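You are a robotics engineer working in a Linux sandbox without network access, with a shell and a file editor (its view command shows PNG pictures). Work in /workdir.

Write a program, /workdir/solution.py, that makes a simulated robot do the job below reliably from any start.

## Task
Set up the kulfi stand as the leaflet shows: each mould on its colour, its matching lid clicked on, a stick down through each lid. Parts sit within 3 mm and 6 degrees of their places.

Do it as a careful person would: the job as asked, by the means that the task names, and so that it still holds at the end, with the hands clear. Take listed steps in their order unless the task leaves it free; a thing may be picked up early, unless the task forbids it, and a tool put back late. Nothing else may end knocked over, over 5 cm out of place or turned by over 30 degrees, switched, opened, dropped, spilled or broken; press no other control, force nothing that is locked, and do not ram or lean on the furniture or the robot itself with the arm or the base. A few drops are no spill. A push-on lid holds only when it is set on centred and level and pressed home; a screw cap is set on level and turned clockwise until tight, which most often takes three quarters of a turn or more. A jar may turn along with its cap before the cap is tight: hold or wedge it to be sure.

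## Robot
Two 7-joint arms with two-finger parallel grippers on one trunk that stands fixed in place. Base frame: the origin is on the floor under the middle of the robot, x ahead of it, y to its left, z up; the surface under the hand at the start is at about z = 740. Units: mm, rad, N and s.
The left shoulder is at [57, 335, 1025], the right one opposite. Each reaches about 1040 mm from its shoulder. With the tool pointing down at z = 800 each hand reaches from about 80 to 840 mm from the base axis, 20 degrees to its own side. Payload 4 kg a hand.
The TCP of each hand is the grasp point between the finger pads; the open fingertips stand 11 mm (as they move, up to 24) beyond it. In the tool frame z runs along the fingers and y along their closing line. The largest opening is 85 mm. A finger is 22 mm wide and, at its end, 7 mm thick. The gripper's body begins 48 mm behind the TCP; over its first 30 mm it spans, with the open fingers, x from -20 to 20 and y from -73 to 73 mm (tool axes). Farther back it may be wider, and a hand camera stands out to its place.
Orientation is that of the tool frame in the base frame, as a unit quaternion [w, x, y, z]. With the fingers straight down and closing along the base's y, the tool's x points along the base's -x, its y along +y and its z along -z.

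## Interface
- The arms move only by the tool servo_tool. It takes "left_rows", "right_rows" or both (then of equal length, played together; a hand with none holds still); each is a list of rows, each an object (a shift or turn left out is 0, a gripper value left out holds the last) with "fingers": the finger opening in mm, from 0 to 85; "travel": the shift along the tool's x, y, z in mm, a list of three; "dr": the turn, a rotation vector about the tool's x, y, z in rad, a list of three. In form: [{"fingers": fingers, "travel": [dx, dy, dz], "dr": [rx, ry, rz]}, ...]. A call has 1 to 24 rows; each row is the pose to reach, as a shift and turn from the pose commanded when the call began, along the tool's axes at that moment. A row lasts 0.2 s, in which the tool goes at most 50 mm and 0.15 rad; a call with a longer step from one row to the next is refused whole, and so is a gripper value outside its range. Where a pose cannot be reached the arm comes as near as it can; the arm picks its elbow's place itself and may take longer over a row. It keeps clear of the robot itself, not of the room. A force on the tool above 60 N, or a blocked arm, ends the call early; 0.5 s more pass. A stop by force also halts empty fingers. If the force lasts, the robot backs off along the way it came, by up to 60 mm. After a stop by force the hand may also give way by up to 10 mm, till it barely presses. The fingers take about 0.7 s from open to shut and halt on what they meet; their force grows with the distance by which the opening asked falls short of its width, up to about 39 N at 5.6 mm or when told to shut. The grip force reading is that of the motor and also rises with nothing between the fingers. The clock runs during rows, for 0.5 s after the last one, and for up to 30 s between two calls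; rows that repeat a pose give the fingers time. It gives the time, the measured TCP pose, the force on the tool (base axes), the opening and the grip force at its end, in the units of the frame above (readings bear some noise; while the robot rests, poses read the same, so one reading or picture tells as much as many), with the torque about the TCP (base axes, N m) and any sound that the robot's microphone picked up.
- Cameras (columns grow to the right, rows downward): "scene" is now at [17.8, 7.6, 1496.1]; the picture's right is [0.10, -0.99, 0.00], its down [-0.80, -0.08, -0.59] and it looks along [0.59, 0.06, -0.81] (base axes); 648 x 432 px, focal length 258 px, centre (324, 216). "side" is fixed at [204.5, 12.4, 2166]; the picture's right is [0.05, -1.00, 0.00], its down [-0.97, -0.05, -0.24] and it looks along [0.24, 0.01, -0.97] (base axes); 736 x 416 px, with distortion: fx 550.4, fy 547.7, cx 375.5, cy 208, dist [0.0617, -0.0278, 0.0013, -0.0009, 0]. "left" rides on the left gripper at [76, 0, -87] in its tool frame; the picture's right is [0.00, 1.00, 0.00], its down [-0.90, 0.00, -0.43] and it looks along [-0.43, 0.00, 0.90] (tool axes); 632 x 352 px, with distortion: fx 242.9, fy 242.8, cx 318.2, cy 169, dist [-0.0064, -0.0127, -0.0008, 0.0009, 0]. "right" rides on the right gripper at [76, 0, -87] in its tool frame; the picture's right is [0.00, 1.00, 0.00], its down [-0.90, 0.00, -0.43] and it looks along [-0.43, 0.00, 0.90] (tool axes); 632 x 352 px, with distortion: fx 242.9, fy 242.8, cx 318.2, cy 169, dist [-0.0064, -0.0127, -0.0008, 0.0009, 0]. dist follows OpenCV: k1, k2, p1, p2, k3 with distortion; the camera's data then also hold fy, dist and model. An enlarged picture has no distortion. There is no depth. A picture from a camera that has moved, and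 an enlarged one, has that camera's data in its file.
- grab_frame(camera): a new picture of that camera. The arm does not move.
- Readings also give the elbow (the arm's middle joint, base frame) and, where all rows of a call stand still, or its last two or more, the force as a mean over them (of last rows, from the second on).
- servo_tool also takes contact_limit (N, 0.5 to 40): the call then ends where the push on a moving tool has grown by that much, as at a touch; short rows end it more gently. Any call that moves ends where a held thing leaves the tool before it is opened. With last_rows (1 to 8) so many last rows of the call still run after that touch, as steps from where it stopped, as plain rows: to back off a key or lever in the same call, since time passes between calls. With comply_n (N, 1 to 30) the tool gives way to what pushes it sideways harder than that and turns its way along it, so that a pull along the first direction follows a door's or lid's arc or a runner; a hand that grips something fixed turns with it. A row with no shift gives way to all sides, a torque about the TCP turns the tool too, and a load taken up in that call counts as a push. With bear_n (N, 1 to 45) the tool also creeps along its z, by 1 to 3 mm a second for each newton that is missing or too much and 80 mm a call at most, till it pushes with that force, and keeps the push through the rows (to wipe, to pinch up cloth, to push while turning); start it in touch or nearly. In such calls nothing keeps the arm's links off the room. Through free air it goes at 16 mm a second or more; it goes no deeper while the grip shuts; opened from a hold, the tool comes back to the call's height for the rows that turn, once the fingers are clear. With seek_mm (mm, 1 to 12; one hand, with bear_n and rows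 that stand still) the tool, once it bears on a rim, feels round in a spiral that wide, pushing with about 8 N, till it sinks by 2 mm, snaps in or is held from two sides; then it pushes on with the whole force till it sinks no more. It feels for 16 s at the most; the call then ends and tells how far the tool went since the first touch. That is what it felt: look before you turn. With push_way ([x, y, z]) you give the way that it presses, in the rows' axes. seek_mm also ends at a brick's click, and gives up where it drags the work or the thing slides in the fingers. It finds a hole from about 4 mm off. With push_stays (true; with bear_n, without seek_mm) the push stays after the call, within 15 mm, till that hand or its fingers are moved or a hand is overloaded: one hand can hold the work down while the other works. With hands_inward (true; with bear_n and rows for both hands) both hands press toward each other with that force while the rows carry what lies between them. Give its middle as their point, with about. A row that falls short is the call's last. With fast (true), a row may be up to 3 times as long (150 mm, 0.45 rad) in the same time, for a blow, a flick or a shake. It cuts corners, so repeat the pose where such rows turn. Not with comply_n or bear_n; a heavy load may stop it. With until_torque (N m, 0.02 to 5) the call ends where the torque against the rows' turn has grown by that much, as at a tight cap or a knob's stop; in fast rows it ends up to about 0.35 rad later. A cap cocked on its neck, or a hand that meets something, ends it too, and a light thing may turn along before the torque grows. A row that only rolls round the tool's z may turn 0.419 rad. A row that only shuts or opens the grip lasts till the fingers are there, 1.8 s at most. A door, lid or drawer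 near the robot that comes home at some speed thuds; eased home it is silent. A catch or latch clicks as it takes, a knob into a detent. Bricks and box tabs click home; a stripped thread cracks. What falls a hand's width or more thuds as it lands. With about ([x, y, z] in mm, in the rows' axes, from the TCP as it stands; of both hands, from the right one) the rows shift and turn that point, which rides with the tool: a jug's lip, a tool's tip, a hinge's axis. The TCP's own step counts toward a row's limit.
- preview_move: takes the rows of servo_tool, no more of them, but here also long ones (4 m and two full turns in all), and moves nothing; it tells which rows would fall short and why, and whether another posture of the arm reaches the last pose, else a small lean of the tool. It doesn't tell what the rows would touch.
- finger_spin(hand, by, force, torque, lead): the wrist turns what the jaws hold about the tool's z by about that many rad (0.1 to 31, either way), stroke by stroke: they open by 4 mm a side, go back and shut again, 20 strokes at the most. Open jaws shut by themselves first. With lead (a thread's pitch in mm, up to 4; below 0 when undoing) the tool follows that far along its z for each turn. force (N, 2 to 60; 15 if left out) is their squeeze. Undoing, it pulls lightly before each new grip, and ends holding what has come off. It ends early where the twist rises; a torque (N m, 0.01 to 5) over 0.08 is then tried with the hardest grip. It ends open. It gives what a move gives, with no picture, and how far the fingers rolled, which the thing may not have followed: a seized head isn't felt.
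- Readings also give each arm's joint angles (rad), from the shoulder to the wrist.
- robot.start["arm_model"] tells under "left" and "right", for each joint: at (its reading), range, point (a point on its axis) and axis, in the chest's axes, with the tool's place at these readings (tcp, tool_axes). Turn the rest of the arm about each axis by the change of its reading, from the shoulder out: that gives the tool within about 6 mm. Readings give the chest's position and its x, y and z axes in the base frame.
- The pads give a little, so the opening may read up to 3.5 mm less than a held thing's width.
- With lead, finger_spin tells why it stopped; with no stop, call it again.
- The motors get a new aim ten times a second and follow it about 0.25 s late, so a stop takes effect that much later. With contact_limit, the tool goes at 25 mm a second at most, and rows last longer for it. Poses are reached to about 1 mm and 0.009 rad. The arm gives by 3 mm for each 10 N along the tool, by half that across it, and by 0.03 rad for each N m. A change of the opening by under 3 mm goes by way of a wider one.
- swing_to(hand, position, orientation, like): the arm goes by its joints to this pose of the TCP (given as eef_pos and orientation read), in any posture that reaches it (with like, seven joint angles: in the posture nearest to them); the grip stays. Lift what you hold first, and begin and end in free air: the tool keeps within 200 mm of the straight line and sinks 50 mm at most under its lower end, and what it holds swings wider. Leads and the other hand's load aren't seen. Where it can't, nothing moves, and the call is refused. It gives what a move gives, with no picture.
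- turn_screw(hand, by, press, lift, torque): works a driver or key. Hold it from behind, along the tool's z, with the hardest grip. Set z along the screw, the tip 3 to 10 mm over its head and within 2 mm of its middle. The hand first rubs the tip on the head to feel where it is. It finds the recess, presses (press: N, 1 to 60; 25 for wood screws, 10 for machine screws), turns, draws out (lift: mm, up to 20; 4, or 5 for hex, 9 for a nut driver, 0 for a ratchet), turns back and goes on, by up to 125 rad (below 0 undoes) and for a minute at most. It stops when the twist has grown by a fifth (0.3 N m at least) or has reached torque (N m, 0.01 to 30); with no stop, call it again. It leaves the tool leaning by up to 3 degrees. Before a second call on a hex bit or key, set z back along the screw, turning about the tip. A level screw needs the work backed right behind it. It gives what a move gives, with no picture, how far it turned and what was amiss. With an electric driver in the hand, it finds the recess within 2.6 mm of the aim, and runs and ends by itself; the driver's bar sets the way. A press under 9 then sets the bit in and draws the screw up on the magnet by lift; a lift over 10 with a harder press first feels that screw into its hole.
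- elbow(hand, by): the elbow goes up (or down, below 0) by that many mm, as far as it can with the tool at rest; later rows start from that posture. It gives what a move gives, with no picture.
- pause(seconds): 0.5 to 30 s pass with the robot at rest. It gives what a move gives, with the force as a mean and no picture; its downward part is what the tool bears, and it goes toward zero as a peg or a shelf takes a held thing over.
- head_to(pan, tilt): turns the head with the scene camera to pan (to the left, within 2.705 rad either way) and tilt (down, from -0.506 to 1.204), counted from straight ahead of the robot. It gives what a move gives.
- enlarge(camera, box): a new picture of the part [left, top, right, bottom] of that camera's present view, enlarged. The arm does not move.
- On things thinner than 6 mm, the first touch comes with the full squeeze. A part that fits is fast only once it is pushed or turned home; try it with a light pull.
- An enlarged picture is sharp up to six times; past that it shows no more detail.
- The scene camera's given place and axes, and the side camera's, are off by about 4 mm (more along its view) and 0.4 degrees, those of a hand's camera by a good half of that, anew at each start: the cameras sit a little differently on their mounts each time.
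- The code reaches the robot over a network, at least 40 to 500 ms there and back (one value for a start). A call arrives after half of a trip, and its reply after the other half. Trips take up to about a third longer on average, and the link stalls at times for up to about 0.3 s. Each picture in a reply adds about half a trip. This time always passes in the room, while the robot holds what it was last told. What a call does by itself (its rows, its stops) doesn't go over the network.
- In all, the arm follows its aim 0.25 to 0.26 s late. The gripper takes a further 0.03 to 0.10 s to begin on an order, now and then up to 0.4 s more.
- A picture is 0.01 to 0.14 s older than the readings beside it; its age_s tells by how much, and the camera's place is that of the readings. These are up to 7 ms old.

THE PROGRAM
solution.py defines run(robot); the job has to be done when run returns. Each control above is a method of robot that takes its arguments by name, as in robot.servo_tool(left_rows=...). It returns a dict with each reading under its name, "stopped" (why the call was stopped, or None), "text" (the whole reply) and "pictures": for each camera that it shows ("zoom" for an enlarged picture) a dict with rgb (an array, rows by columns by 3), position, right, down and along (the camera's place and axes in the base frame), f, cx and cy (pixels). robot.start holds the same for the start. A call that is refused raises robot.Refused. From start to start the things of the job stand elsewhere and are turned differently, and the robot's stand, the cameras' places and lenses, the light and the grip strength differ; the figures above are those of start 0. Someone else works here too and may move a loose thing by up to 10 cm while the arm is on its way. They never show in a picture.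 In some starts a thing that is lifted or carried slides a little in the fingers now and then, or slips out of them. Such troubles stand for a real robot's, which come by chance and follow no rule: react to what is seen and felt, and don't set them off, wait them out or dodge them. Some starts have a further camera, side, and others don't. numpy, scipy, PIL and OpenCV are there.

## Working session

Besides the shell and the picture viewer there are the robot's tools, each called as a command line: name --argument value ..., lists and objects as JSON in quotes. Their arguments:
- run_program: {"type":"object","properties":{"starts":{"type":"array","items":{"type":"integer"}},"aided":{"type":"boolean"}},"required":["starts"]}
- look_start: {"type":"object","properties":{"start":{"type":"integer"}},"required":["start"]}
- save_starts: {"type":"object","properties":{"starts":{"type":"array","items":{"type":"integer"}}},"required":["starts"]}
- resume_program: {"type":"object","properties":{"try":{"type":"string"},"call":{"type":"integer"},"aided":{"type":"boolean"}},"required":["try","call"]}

Start 0 reads:
time_s: 0.0
left_eef_pos: [538.0, 321.6, 994.5]
left_orientation: [0.0, 0.0, 1.0, 0.0]
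left_wrist_force: [0.0, -0.4, 0.0]
left_moment: [-0.03, -0.03, 0.01]
left_width: 85.4
left_grasp_force: 0.1
left_joint angles: [-0.548, 0.637, -0.995, 1.431, 0.534, 1.36, 2.676]
left_elbow: [265.9, 467.7, 1366.4]
right_eef_pos: [504.6, -201.3, 989.2]
right_orientation: [0.0, 0.0, 1.0, 0.0]
right_wrist_force: [0.0, 0.1, 0.6]
right_moment: [0.03, 0.02, 0.0]
right_width: 85.1
right_grasp_force: 0.2
right_joint angles: [-0.237, 0.548, -0.836, 1.499, 0.415, 1.279, 2.496]
right_elbow: [269.3, -387.8, 1386.6]
chest position: [0.2, 0.0, 1024.8]
chest axes: [[1.0, 0.0, 0.0], [0.0, 1.0, 0.0], [0.0, 0.0, 1.0]]
head pan, tilt: [0.101, 0.937]
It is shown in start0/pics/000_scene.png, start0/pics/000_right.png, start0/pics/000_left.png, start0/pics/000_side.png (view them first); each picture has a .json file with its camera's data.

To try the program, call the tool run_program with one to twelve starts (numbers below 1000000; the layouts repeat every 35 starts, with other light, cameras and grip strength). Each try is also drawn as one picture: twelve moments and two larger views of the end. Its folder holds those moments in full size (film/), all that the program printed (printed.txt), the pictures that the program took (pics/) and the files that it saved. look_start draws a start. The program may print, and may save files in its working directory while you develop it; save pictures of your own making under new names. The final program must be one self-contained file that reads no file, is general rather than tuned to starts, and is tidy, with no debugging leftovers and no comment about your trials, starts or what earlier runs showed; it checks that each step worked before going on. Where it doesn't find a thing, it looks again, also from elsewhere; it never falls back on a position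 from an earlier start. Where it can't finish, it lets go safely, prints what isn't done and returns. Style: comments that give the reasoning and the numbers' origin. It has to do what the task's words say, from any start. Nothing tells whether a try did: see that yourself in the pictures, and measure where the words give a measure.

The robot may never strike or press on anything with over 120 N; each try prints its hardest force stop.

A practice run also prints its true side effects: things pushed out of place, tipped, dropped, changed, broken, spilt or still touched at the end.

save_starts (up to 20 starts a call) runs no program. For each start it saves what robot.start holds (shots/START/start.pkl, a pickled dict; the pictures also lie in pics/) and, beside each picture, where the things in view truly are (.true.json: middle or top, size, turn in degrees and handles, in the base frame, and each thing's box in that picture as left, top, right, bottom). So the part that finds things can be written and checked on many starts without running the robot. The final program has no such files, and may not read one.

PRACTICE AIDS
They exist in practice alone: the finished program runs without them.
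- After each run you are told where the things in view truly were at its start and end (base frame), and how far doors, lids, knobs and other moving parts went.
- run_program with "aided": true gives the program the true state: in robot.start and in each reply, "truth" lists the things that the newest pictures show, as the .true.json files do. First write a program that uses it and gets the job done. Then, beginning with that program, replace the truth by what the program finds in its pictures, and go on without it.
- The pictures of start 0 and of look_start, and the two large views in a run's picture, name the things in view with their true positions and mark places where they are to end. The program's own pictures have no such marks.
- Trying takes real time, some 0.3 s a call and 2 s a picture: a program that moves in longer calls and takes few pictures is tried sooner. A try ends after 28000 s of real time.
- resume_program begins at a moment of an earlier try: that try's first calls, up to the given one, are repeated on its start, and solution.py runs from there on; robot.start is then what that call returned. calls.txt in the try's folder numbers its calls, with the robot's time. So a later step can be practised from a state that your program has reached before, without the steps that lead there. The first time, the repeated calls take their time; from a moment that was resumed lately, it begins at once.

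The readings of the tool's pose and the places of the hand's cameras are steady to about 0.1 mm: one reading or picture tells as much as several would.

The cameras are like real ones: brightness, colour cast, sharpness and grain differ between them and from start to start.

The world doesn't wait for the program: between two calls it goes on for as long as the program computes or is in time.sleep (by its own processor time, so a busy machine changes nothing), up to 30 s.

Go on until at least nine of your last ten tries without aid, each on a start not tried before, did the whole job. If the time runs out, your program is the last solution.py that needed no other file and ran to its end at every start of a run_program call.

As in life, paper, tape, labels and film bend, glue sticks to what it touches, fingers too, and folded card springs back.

```bash
cd /workdir; ls -laR . | head -50; cat start0/pics/*.json; nproc; python3 -V
```

```text
.:
total 16
drwxr-xr-x  4 agent agent 4096 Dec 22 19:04 .
drwxr-xr-x 22 root  root  4096 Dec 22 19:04 ..
drwxr-xr-x  2 agent agent 4096 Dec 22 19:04 pics
drwxr-xr-x  3 agent agent 4096 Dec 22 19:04 start0

./pics:
total 8
drwxr-xr-x 2 agent agent 4096 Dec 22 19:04 .
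drwxr-xr-x 4 agent agent 4096 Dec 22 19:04 ..

./start0:
total 12
drwxr-xr-x 3 agent agent 4096 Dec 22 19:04 .
drwxr-xr-x 4 agent agent 4096 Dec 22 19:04 ..
drwxr-xr-x 2 agent agent 4096 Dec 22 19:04 pics

./start0/pics:
total 1324
drwxr-xr-x 2 agent agent   4096 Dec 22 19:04 .
drwxr-xr-x 3 agent agent   4096 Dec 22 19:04 ..
-rw-r--r-- 1 agent agent    270 Jan  1  1970 000_left.json
-rw-r--r-- 1 agent agent 275517 Jan  1  1970 000_left.png
-rw-r--r-- 1 agent agent    271 Jan  1  1970 000_right.json
-rw-r--r-- 1 agent agent 289822 Jan  1  1970 000_right.png
-rw-r--r-- 1 agent agent    191 Jan  1  1970 000_scene.json
-rw-r--r-- 1 agent agent 371962 Jan  1  1970 000_scene.png
-rw-r--r-- 1 agent agent    272 Jan  1  1970 000_side.json
-rw-r--r-- 1 agent agent 386102 Jan  1  1970 000_side.png
{"position": [462.1, 321.1, 1081.4], "right": [-0.0004, 1.0, 0.0009], "down": [0.9029, -0.0001, 0.43], "along": [0.43, 0.0009, -0.9029], "f": 242.9, "cx": 318.2, "cy": 169.0, "fy": 242.8, "dist": [-0.0064, -0.0127, -0.0008, 0.0009, 0], "model": "radial", "age_s": 0.125}{"position": [429.0, -201.8, 1075.3], "right": [-0.0001, 1.0, 0.0007], "down": [0.9028, -0.0003, 0.43], "along": [0.43, 0.0007, -0.9028], "f": 242.9, "cx": 318.2, "cy": 169.0, "fy": 242.8, "dist": [-0.0064, -0.0127, -0.0008, 0.0009, 0], "model": "radial", "age_s": 0.128}{"position": [17.8, 7.6, 1496.1], "right": [0.1019, -0.9948, 0.0], "down": [-0.8018, -0.0821, -0.592], "along": [0.5889, 0.0603, -0.806], "f": 258.2, "cx": 324.0, "cy": 216.0, "age_s": 0.136}{"position": [204.5, 12.4, 2166.0], "right": [0.0491, -0.9988, 0.0], "down": [-0.9698, -0.0477, -0.239], "along": [0.2387, 0.0117, -0.971], "f": 550.4, "cx": 375.5, "cy": 208.0, "fy": 547.7, "dist": [0.0617, -0.0278, 0.0013, -0.0009, 0], "model": "radial", "age_s": 0.121}2
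Python 3.13.15
```

View /workdir/start0/pics/000_scene.png

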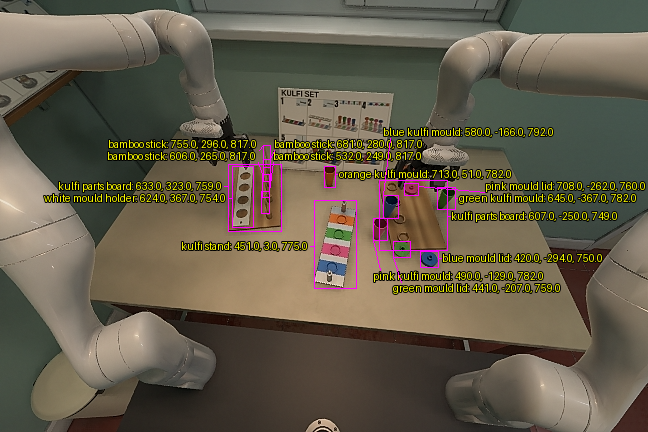

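View /workdir/start0/pics/000_right.png

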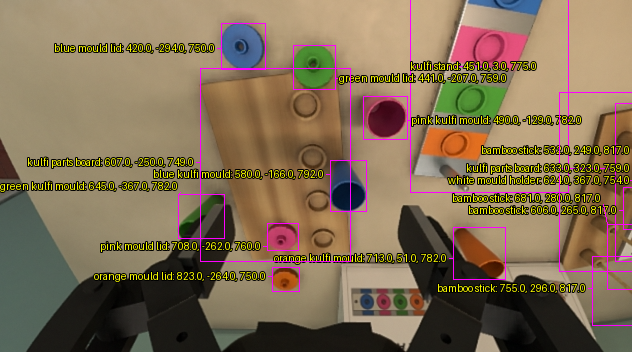

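View /workdir/start0/pics/000_left.png

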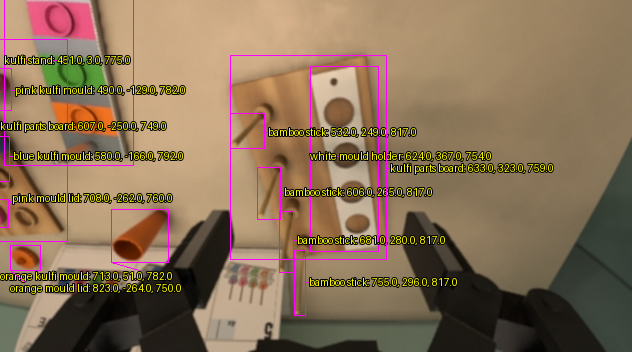

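View /workdir/start0/pics/000_side.png

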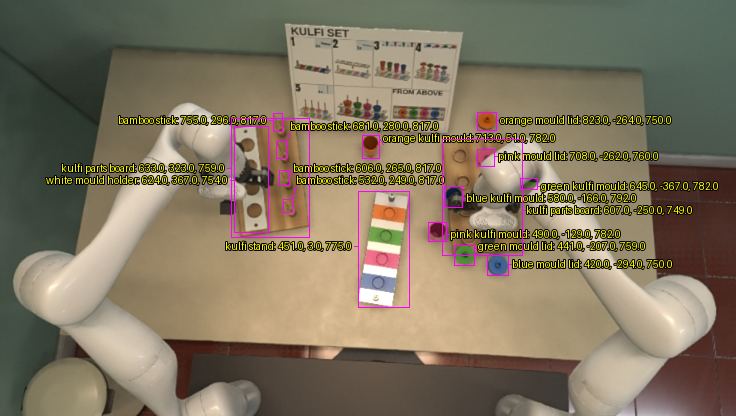

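```bash
cd /workdir; cat > solution.py <<'EOF'
import numpy as np
from PIL import Image
def run(robot):
    print(robot.start.keys())
    print(robot.start['text'])
    print(robot.start.get('truth'))
    print(robot.start['arm_model'])
    r=robot.enlarge(camera='scene',box=[270,80,400,170])
    print(r['text']); print({k:v for k,v in r.items() if k not in('text','pictures')})
    print({k:{a:(b if a!='rgb' else b.shape) for a,b in v.items()} for k,v in r['pictures'].items()})
    r=robot.enlarge(camera='side',box=[280,15,470,135])
    r=robot.enlarge(camera='scene',box=[275,85,340,128])
    r=robot.enlarge(camera='scene',box=[330,85,395,128])
    r=robot.enlarge(camera='scene',box=[290,190,400,300])
    r=robot.enlarge(camera='scene',box=[200,135,330,240])
    r=robot.enlarge(camera='scene',box=[350,165,490,275])
EOF
```

```text
(no output)
```

run_program --starts '[0]' --aided true

```text
start 0: the program ran to its end; ended at 4 s after 7 calls; force stops 0; side effects: none; picture: runs/001_start0/film.png
truly, at the start (base frame, mm): kulfi stand middle [451.0, 3.0, 775.0], turned 174.0 degrees; white mould holder middle [624.0, 367.0, 754.0], turned 12.0 degrees; orange kulfi mould middle [713.0, 51.0, 782.0], turned 173.0 degrees; bamboo stick middle [532.0, 249.0, 817.0], turned -78.0 degrees; green kulfi mould middle [645.0, -367.0, 782.0], turned 161.0 degrees; bamboo stick middle [606.0, 265.0, 817.0], turned -78.0 degrees; pink kulfi mould middle [490.0, -129.0, 782.0], turned -41.0 degrees; bamboo stick middle [681.0, 280.0, 817.0], turned -78.0 degrees; blue kulfi mould middle [580.0, -166.0, 792.0], turned 9.0 degrees; bamboo stick middle [755.0, 296.0, 817.0], turned -78.0 degrees; orange mould lid middle [823.0, -264.0, 750.0],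 turned -80.0 degrees; green mould lid middle [441.0, -207.0, 759.0], turned -118.0 degrees; pink mould lid middle [708.0, -262.0, 760.0], turned 71.0 degrees; blue mould lid middle [420.0, -294.0, 750.0], turned 46.0 degrees; kulfi parts board middle [633.0, 323.0, 759.0], turned -78.0 degrees; kulfi parts board middle [607.0, -250.0, 749.0], turned -83.0 degrees
truly, at the end (base frame, mm): kulfi stand middle [451.0, 3.0, 775.0], turned 174.0 degrees; white mould holder middle [624.0, 367.0, 754.0], turned 12.0 degrees; orange kulfi mould middle [713.0, 51.0, 782.0], turned 173.0 degrees; bamboo stick middle [532.0, 249.0, 817.0], turned -78.0 degrees; green kulfi mould middle [645.0, -367.0, 782.0], turned 161.0 degrees; bamboo stick middle [606.0, 265.0, 817.0], turned -78.0 degrees; pink kulfi mould middle [490.0, -129.0, 782.0], turned -41.0 degrees; bamboo stick middle [681.0, 280.0, 817.0], turned -78.0 degrees; blue kulfi mould middle [580.0, -166.0, 792.0], turned 9.0 degrees; bamboo stick middle [755.0, 296.0, 817.0], turned -78.0 degrees; orange mould lid middle [823.0, -264.0, 750.0], turned -80.0 degrees; green mould lid middle [441.0, -207.0, 759.0], turned -118.0 degrees; pink mould lid middle [708.0, -262.0, 760.0], turned 71.0 degrees; blue mould lid middle [420.0, -294.0, 750.0], turned 46.0 degrees; kulfi parts board middle [633.0, 323.0, 759.0], turned -78.0 degrees; kulfi parts board middle [607.0, -250.0, 749.0], turned -83.0 degrees
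w': 174.0, 'tilt': 0, 'foot_top_z': [740.0, 811.0]}, {'name': 'white mould holder', 'centre': [624.0, 367.0, 754.0], 'size': [292.0, 56.0, 8.0], 'yaw': 12.0, 'tilt': 0, 'foot_top_z': [750.0, 758.0]}, {'name': 'orange kulfi mould', 'centre': [713.0, 51.0, 782.0], 'size': [44.0, 44.0, 85.0], 'yaw': 173.0, 'tilt': 0, 'foot_top_z': [740.0, 825.0]}, {'name': 'bamboo stick', 'centre': [532.0, 249.0, 817.0], 'size': [6.0, 6.0, 135.0], 'yaw': -78.0, 'tilt': 0, 'foot_top_z': [750.0, 885.0]}, {'name': 'green kulfi mould', 'centre': [645.0, -367.0, 782.0], 'size': [44.0, 44.0, 85.0], 'yaw': 161.0, 'tilt': 0, 'foot_top_z': [740.0, 825.0]}, {'name': 'bamboo stick', 'centre': [606.0, 265.0, 817.0], 'size': [6.0, 6.0, 135.0], 'yaw': -78.0, 'tilt': 0, 'foot_top_z': [750.0, 885.0]}, {'name': 'pink kulfi mould', 'centre': [490.0, -129.0, 782.0], 'size': [44.0, 44.0, 85.0], 'yaw': -41.0, 'tilt': 0, 'foot_top_z': [740.0, 825.0]}, {'name': 'bamboo stick', 'centre': [681.0, 280.0, 817.0], 'size': [6.0, 6.0, 135.0], 'yaw': -78.0, 'tilt': 0, 'foot_top_z': [750.0, 885.0]}, {'name': 'blue kulfi mould', 'centre': [580.0, -166.0, 792.0], 'size': [44.0, 44.0, 85.0], 'yaw': 9.0, 'tilt': 0, 'foot_top_z': [750.0, 835.0]}, {'name': 'bamboo stick', 'centre': [755.0, 296.0, 817.0], 'size': [6.0, 6.0, 135.0], 'yaw': -78.0, 'tilt': 0, 'foot_top_z': [750.0, 885.0]}, {'name': 'orange mould lid', 'centre': [823.0, -264.0, 750.0], 'size': [51.0, 51.0, 21.0], 'yaw': -80.0, 'tilt': 0, 'foot_top_z': [740.0, 761.0]}, {'name': 'green mould lid', 'centre': [441.0, -207.0, 759.0], 'size': [51.0, 51.0, 21.0], 'yaw': -118.0, 'tilt': 22, 'foot_top_z': [736.0, 782.0]}, {'name': 'pink mould lid', 'centre': [708.0, -262.0, 760.0], 'size': [51.0, 51.0, 21.0], 'yaw': 71.0, 'tilt': 0, 'foot_top_z': [750.0, 771.0]}, {'name': 'blue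 mould lid', 'centre': [420.0, -294.0, 750.0], 'size': [51.0, 51.0, 21.0], 'yaw': 46.0, 'tilt': 0, 'foot_top_z': [740.0, 761.0]}, {'name': 'kulfi parts board', 'centre': [633.0, 323.0, 759.0], 'size': [180.0, 310.0, 38.0], 'yaw': -78.0, 'tilt': 0, 'foot_top_z': [740.0, 778.0]}, {'name': 'kulfi parts board', 'centre': [607.0, -250.0, 749.0], 'size': [180.0, 310.0, 18.0], 'yaw': -83.0, 'tilt': 0, 'foot_top_z': [740.0, 758.0]}]}
{'zoom': {'position': array([  17.8,    7.6, 1496.1]), 'right': array([ 0.1019, -0.9948,  0.    ]), 'down': array([-0.8018, -0.0821, -0.592 ]), 'along': array([ 0.5889,  0.0603, -0.806 ]), 'f': 1239.5, 'cx': 271.2, 'cy': 652.8, 'age_s': 0.13, 'rgb': (432, 648, 3)}}
```

save_starts --starts '[0,1,2,3,4,5,6,7,8,9,10,11,12,13,14,15,16,17,18,19]'

```text
shots/0: start.pkl, pics/000_scene.true.json, pics/000_right.true.json, pics/000_left.true.json, pics/000_side.true.json
shots/1: start.pkl, pics/000_scene.true.json, pics/000_right.true.json, pics/000_left.true.json, pics/000_side.true.json
shots/2: start.pkl, pics/000_scene.true.json, pics/000_right.true.json, pics/000_left.true.json, pics/000_side.true.json
shots/3: start.pkl, pics/000_scene.true.json, pics/000_right.true.json, pics/000_left.true.json, pics/000_side.true.json
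shots/4: start.pkl, pics/000_scene.true.json, pics/000_right.true.json, pics/000_left.true.json, pics/000_side.true.json
shots/5: start.pkl, pics/000_scene.true.json, pics/000_right.true.json, pics/000_left.true.json, pics/000_side.true.json
shots/6: start.pkl, pics/000_scene.true.json, pics/000_right.true.json, pics/000_left.true.json, pics/000_side.true.json
shots/7: start.pkl, pics/000_scene.true.json, pics/000_right.true.json, pics/000_left.true.json, pics/000_side.true.json
shots/8: start.pkl, pics/000_scene.true.json, pics/000_right.true.json, pics/000_left.true.json, pics/000_side.true.json
shots/9: start.pkl, pics/000_scene.true.json, pics/000_right.true.json, pics/000_left.true.json, pics/000_side.true.json
shots/10: start.pkl, pics/000_scene.true.json, pics/000_right.true.json, pics/000_left.true.json, pics/000_side.true.json
shots/11: start.pkl, pics/000_scene.true.json, pics/000_right.true.json, pics/000_left.true.json, pics/000_side.true.json
shots/12: start.pkl, pics/000_scene.true.json, pics/000_right.true.json, pics/000_left.true.json, pics/000_side.true.json
shots/13: start.pkl, pics/000_scene.true.json, pics/000_right.true.json, pics/000_left.true.json, pics/000_side.true.json
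shots/14: start.pkl, pics/000_scene.true.json, pics/000_right.true.json, pics/000_left.true.json, pics/000_side.true.json
shots/15: start.pkl, pics/000_scene.true.json, pics/000_right.true.json, pics/000_left.true.json, pics/000_side.true.json
shots/16: start.pkl, pics/000_scene.true.json, pics/000_right.true.json, pics/000_left.true.json, pics/000_side.true.json
shots/17: start.pkl, pics/000_scene.true.json, pics/000_right.true.json, pics/000_left.true.json, pics/000_side.true.json
shots/18: start.pkl, pics/000_scene.true.json, pics/000_right.true.json, pics/000_left.true.json, pics/000_side.true.json
shots/19: start.pkl, pics/000_scene.true.json, pics/000_right.true.json, pics/000_left.true.json, pics/000_side.true.json
```

```bash
cd /workdir; ls -R runs/001_start0; head -c 5000 runs/001_start0/printed.txt; cat runs/001_start0/calls.txt; cat shots/0/pics/000_scene.true.json | head -c 1500
```

```text
runs/001_start0:
calls.txt
film
film.png
pics
printed.txt
solution.py

runs/001_start0/film:
00_0s.png
01_0s.png
02_0s.png
03_0s.png
04_0s.png
05_0s.png
06_4s.png
07_4s.png
08_4s.png
09_4s.png
10_4s.png
11_4s.png

runs/001_start0/pics:
000_left.json
000_left.png
000_right.json
000_right.png
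000_scene.json
000_scene.png
000_side.json
000_side.png
001_zoom.json
001_zoom.png
002_zoom.json
002_zoom.png
003_zoom.json
003_zoom.png
004_zoom.json
004_zoom.png
005_zoom.json
005_zoom.png
006_zoom.json
006_zoom.png
007_zoom.json
007_zoom.png
dict_keys(['stopped', 'text', 'time_s', 'left_eef_pos', 'left_orientation', 'left_wrist_force', 'left_moment', 'left_width', 'left_grasp_force', 'left_joint angles', 'left_elbow', 'right_eef_pos', 'right_orientation', 'right_wrist_force', 'right_moment', 'right_width', 'right_grasp_force', 'right_joint angles', 'right_elbow', 'chest position', 'chest axes', 'head pan, tilt', 'truth', 'pictures', 'arm_model'])
time_s: 0.0
left_eef_pos: [538.0, 321.6, 994.5]
left_orientation: [0.0, 0.0, 1.0, 0.0]
left_wrist_force: [0.0, -0.4, 0.0]
left_moment: [-0.03, -0.03, 0.01]
left_width: 85.4
left_grasp_force: 0.1
left_joint angles: [-0.548, 0.637, -0.995, 1.431, 0.534, 1.36, 2.676]
left_elbow: [265.9, 467.7, 1366.4]
right_eef_pos: [504.6, -201.3, 989.2]
right_orientation: [0.0, 0.0, 1.0, 0.0]
right_wrist_force: [0.0, 0.1, 0.6]
right_moment: [0.03, 0.02, 0.0]
right_width: 85.1
right_grasp_force: 0.2
right_joint angles: [-0.237, 0.548, -0.836, 1.499, 0.415, 1.279, 2.496]
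right_elbow: [269.3, -387.8, 1386.6]
chest position: [0.2, 0.0, 1024.8]
chest axes: [[1.0, 0.0, 0.0], [0.0, 1.0, 0.0], [0.0, 0.0, 1.0]]
head pan, tilt: [0.101, 0.937]
[{'name': 'kulfi stand', 'centre': [451.0, 3.0, 775.0], 'size': [296.0, 90.0, 71.0], 'yaw': 174.0, 'tilt': 0, 'foot_top_z': [740.0, 811.0]}, {'name': 'white mould holder', 'centre': [624.0, 367.0, 754.0], 'size': [292.0, 56.0, 8.0], 'yaw': 12.0, 'tilt': 0, 'foot_top_z': [750.0, 758.0]}, {'name': 'orange kulfi mould', 'centre': [713.0, 51.0, 782.0], 'size': [44.0, 44.0, 85.0], 'yaw': 173.0, 'tilt': 0, 'foot_top_z': [740.0, 825.0]}, {'name': 'bamboo stick', 'centre': [532.0, 249.0, 817.0], 'size': [6.0, 6.0, 135.0], 'yaw': -78.0, 'tilt': 0, 'foot_top_z': [750.0, 885.0]}, {'name': 'green kulfi mould', 'centre': [645.0, -367.0, 782.0], 'size': [44.0, 44.0, 85.0], 'yaw': 161.0, 'tilt': 0, 'foot_top_z': [740.0, 825.0]}, {'name': 'bamboo stick', 'centre': [606.0, 265.0, 817.0], 'size': [6.0, 6.0, 135.0], 'yaw': -78.0, 'tilt': 0, 'foot_top_z': [750.0, 885.0]}, {'name': 'pink kulfi mould', 'centre': [490.0, -129.0, 782.0], 'size': [44.0, 44.0, 85.0], 'yaw': -41.0, 'tilt': 0, 'foot_top_z': [740.0, 825.0]}, {'name': 'bamboo stick', 'centre': [681.0, 280.0, 817.0], 'size': [6.0, 6.0, 135.0], 'yaw': -78.0, 'tilt': 0, 'foot_top_z': [750.0, 885.0]}, {'name': 'blue kulfi mould', 'centre': [580.0, -166.0, 792.0], 'size': [44.0, 44.0, 85.0], 'yaw': 9.0, 'tilt': 0, 'foot_top_z': [750.0, 835.0]}, {'name': 'bamboo stick', 'centre': [755.0, 296.0, 817.0], 'size': [6.0, 6.0, 135.0], 'yaw': -78.0, 'tilt': 0, 'foot_top_z': [750.0, 885.0]}, {'name': 'orange mould lid', 'centre': [823.0, -264.0, 750.0], 'size': [51.0, 51.0, 21.0], 'yaw': -80.0, 'tilt': 0, 'foot_top_z': [740.0, 761.0]}, {'name': 'green mould lid', 'centre': [441.0, -207.0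, 759.0], 'size': [51.0, 51.0, 21.0], 'yaw': -118.0, 'tilt': 22, 'foot_top_z': [736.0, 782.0]}, {'name': 'pink mould lid', 'centre': [708.0, -262.0, 760.0], 'size': [51.0, 51.0, 21.0], 'yaw': 71.0, 'tilt': 0, 'foot_top_z': [750.0, 771.0]}, {'name': 'blue mould lid', 'centre': [420.0, -294.0, 750.0], 'size': [51.0, 51.0, 21.0], 'yaw': 46.0, 'tilt': 0, 'foot_top_z': [740.0, 761.0]}, {'name': 'kulfi parts board', 'centre': [633.0, 323.0, 759.0], 'size': [180.0, 310.0, 38.0], 'yaw': -78.0, 'tilt': 0, 'foot_top_z': [740.0, 778.0]}, {'name': 'kulfi parts board', 'centre': [607.0, -250.0, 749.0], 'size': [180.0, 310.0, 18.0], 'yaw': -83.0, 'tilt': 0, 'foot_top_z': [740.0, 758.0]}]
{'left': {'at': [-0.54803, 0.6367, -0.99414, 1.431, 0.53477, 1.36014, 2.67594], 'range': [[-3.05433, 3.05433], [-2.19911, 2.19911], [-3.05433, 3.05433], [0.03491, 2.53073], [-3.05433, 3.05433], [-2.04204, 2.04204], [-3.05433, 3.05433]], 'point': [[60.0, 330.0, -128.4], [57.2, 334.6, 0.0], [160.6, 405.2, 169.2], [265.6, 465.2, 341.5], [445.8, 368.5, 301.1], [538.3, 321.8, 278.9], [538.2, 321.6, 111.5]], 'axis': [[0.0, 0.0, -1.0], [-0.5211, 0.8535, 0.0], [0.5075, 0.3098, 0.804], [0.2911, 0.8166, -0.4984], [0.8738, -0.4391, -0.209], [0.449, 0.8935, -0.0001], [0.0, -0.0001, -1.0]], 'slides': [False, False, False, False, False, False, False], 'tcp': [538.2, 321.6, -30.6], 'tool_axes': [[-1.0, 0.0, 0.0], [0.0, 1.0, -0.0001], [0.0, -0.0001, -1.0]]}, 'right': {'at': [-0.23824, 0.54751, -0.83619, 1.50011, 0.41521, 1.27898, 2.49652], 'range': [[-3.05433, 3.05433], [-2.19911, 2.19911], [-3.05433, 3.05433], [0.03491, 2.53073], [-3.05433, 3.05433], [-2.04204, 2.04204], [-3.05433, 3.05433]], 'point': [[60.0, -330.0, -128.4], [58.7, -335.2, 0.0], [163.6, -367.3, 179.6], [267.1, -388.0, 361.7], [423.7, -262.9, 304.2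], [504.7, -201.7, 273.8], [504.6, -201.6, 106.3]], 'axis': [[0.0, 0.0, 1.0], [0.236, 0.9718, 0.0], [-0.5058, 0.1228, -0.8539], [-0.4576, 0.8009, 0.3863], [-0.7652, -0.5759, 0.2877], [-0.6013, 0.799, 0.0], [-0.0001, 0.0, 1.0]], 'slides': [False, False, False, False, False, False, False], 'tcp': [504.6, -201.6, -35.7], 'tool_axes': [[-1.0, -0.0001, -0.0001], [-0.0001, 1.0, 0.0], [0.0001, 0.0, -1.0]]}}
4.80 times; it has a1 0.3 s enlarge
2 0.8 s enlarge
3 1.4 s enlarge
4 1.9 s enlarge
5 2.5 s enlarge
6 3.1 s enlarge
7 3.7 s enlarge
{"time_s": 0.0, "things": [{"name": "kulfi stand", "centre": [451.0, 3.0, 775.0], "size": [296.0, 90.0, 71.0], "yaw": 174.0, "tilt": 0, "foot_top_z": [740.0, 811.0], "box": [314, 200, 356, 288]}, {"name": "white mould holder", "centre": [624.0, 367.0, 754.0], "size": [292.0, 56.0, 8.0], "yaw": 12.0, "tilt": 0, "foot_top_z": [750.0, 758.0], "box": [232, 166, 253, 227]}, {"name": "orange kulfi mould", "centre": [713.0, 51.0, 782.0], "size": [44.0, 44.0, 85.0], "yaw": 173.0, "tilt": 0, "foot_top_z": [740.0, 825.0], "box": [324, 166, 335, 187]}, {"name": "bamboo stick", "centre": [532.0, 249.0, 817.0], "size": [6.0, 6.0, 135.0], "yaw": -78.0, "tilt": 0, "foot_top_z": [750.0, 885.0], "box": [261, 191, 269, 213]}, {"name": "green kulfi mould", "centre": [645.0, -367.0, 782.0], "size": [44.0, 44.0, 85.0], "yaw": 161.0, "tilt": 0, "foot_top_z": [740.0, 825.0], "box": [437, 187, 455, 209]}, {"name": "bamboo stick", "centre": [606.0, 265.0, 817.0], "size": [6.0, 6.0, 135.0], "yaw": -78.0, "tilt": 0, "foot_top_z": [750.0, 885.0], "box": [262, 174, 269, 197]}, {"name": "pink kulfi mould", "centre": [490.0, -129.0, 782.0], "size": [44.0, 44.0, 85.0], "yaw": -41.0, "tilt": 0, "foot_top_z": [740.0, 825.0], "box": [373, 218, 387, 240]}, {"name": "bamboo stick",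 "centre": [681.0, 280.0, 817.0], "size": [6.0, 6.0, 135.0], "yaw": -78.0, "tilt": 0, "foot_top_z": [750.0, 885.0], "box": [263, 159, 270, 181]}, {"name": "blue kulfi mould", "centre": [580.0, -166.0, 792.0], "size": [44.0, 44.0, 85.0]
```

View /workdir/runs/001_start0/film.png

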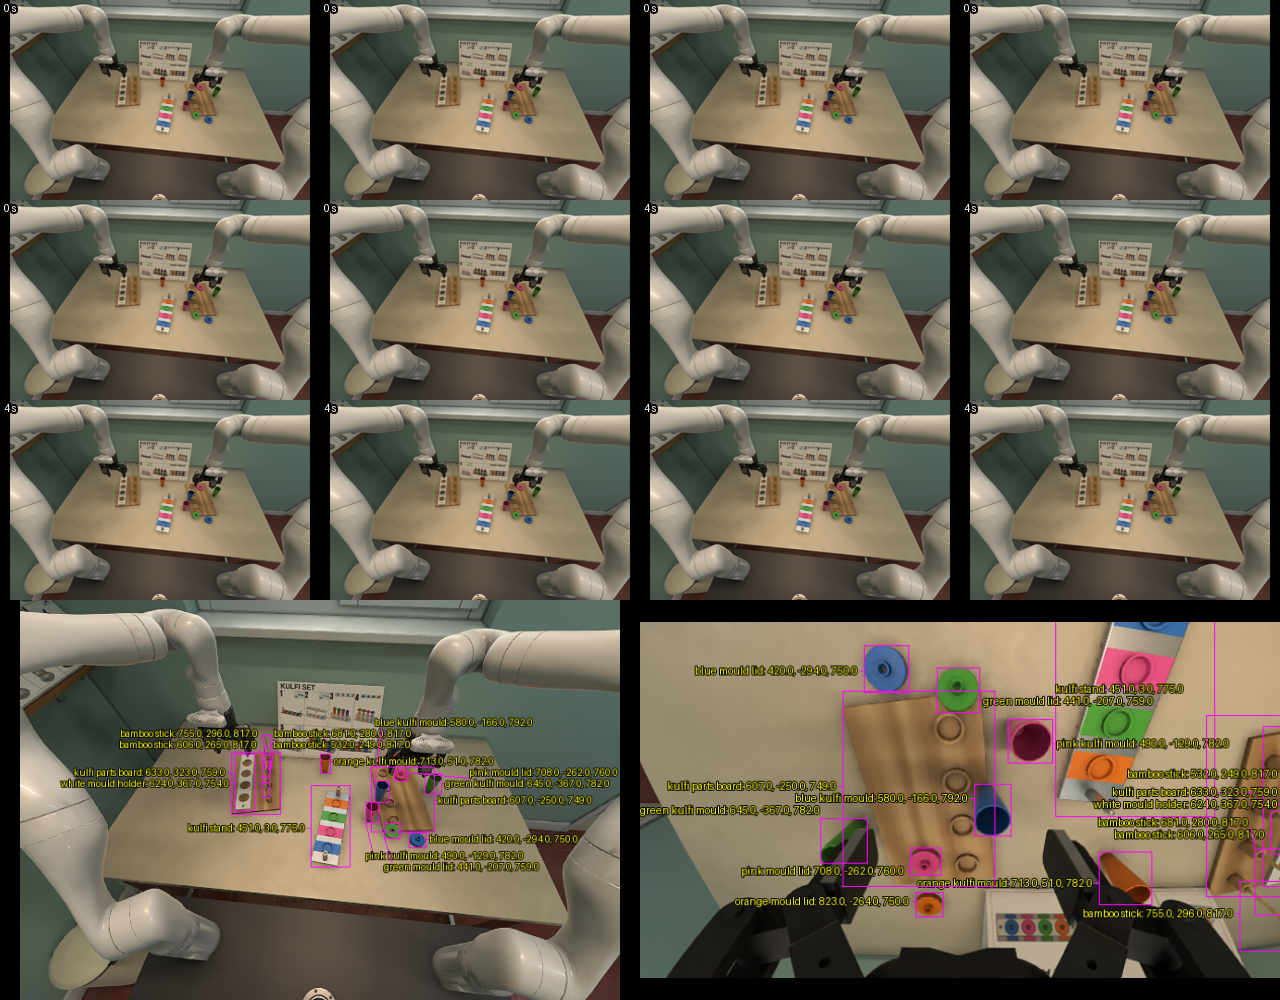

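```bash
cd /workdir; cat > mont.py <<'EOF'
import sys
from PIL import Image
def mont(files,out,cols=2,scale=1.0):
    ims=[Image.open(f).convert('RGB') for f in files]
    ims=[i.resize((int(i.width*scale),int(i.height*scale)),Image.LANCZOS) for i in ims]
    w=max(i.width for i in ims);h=max(i.height for i in ims)
    rows=(len(ims)+cols-1)//cols
    M=Image.new('RGB',(w*cols,h*rows))
    for k,i in enumerate(ims): M.paste(i,((k%cols)*w,(k//cols)*h))
    M.save(out)
if __name__=='__main__':
    mont(sys.argv[4:],sys.argv[1],int(sys.argv[2]),float(sys.argv[3]))
EOF
python3 mont.py /tmp/a.png 2 1.2 runs/001_start0/pics/00[1-4]_zoom.png; python3 mont.py /tmp/b.png 2 1.2 runs/001_start0/pics/00[5-7]_zoom.png
```

```text
(no output)
```

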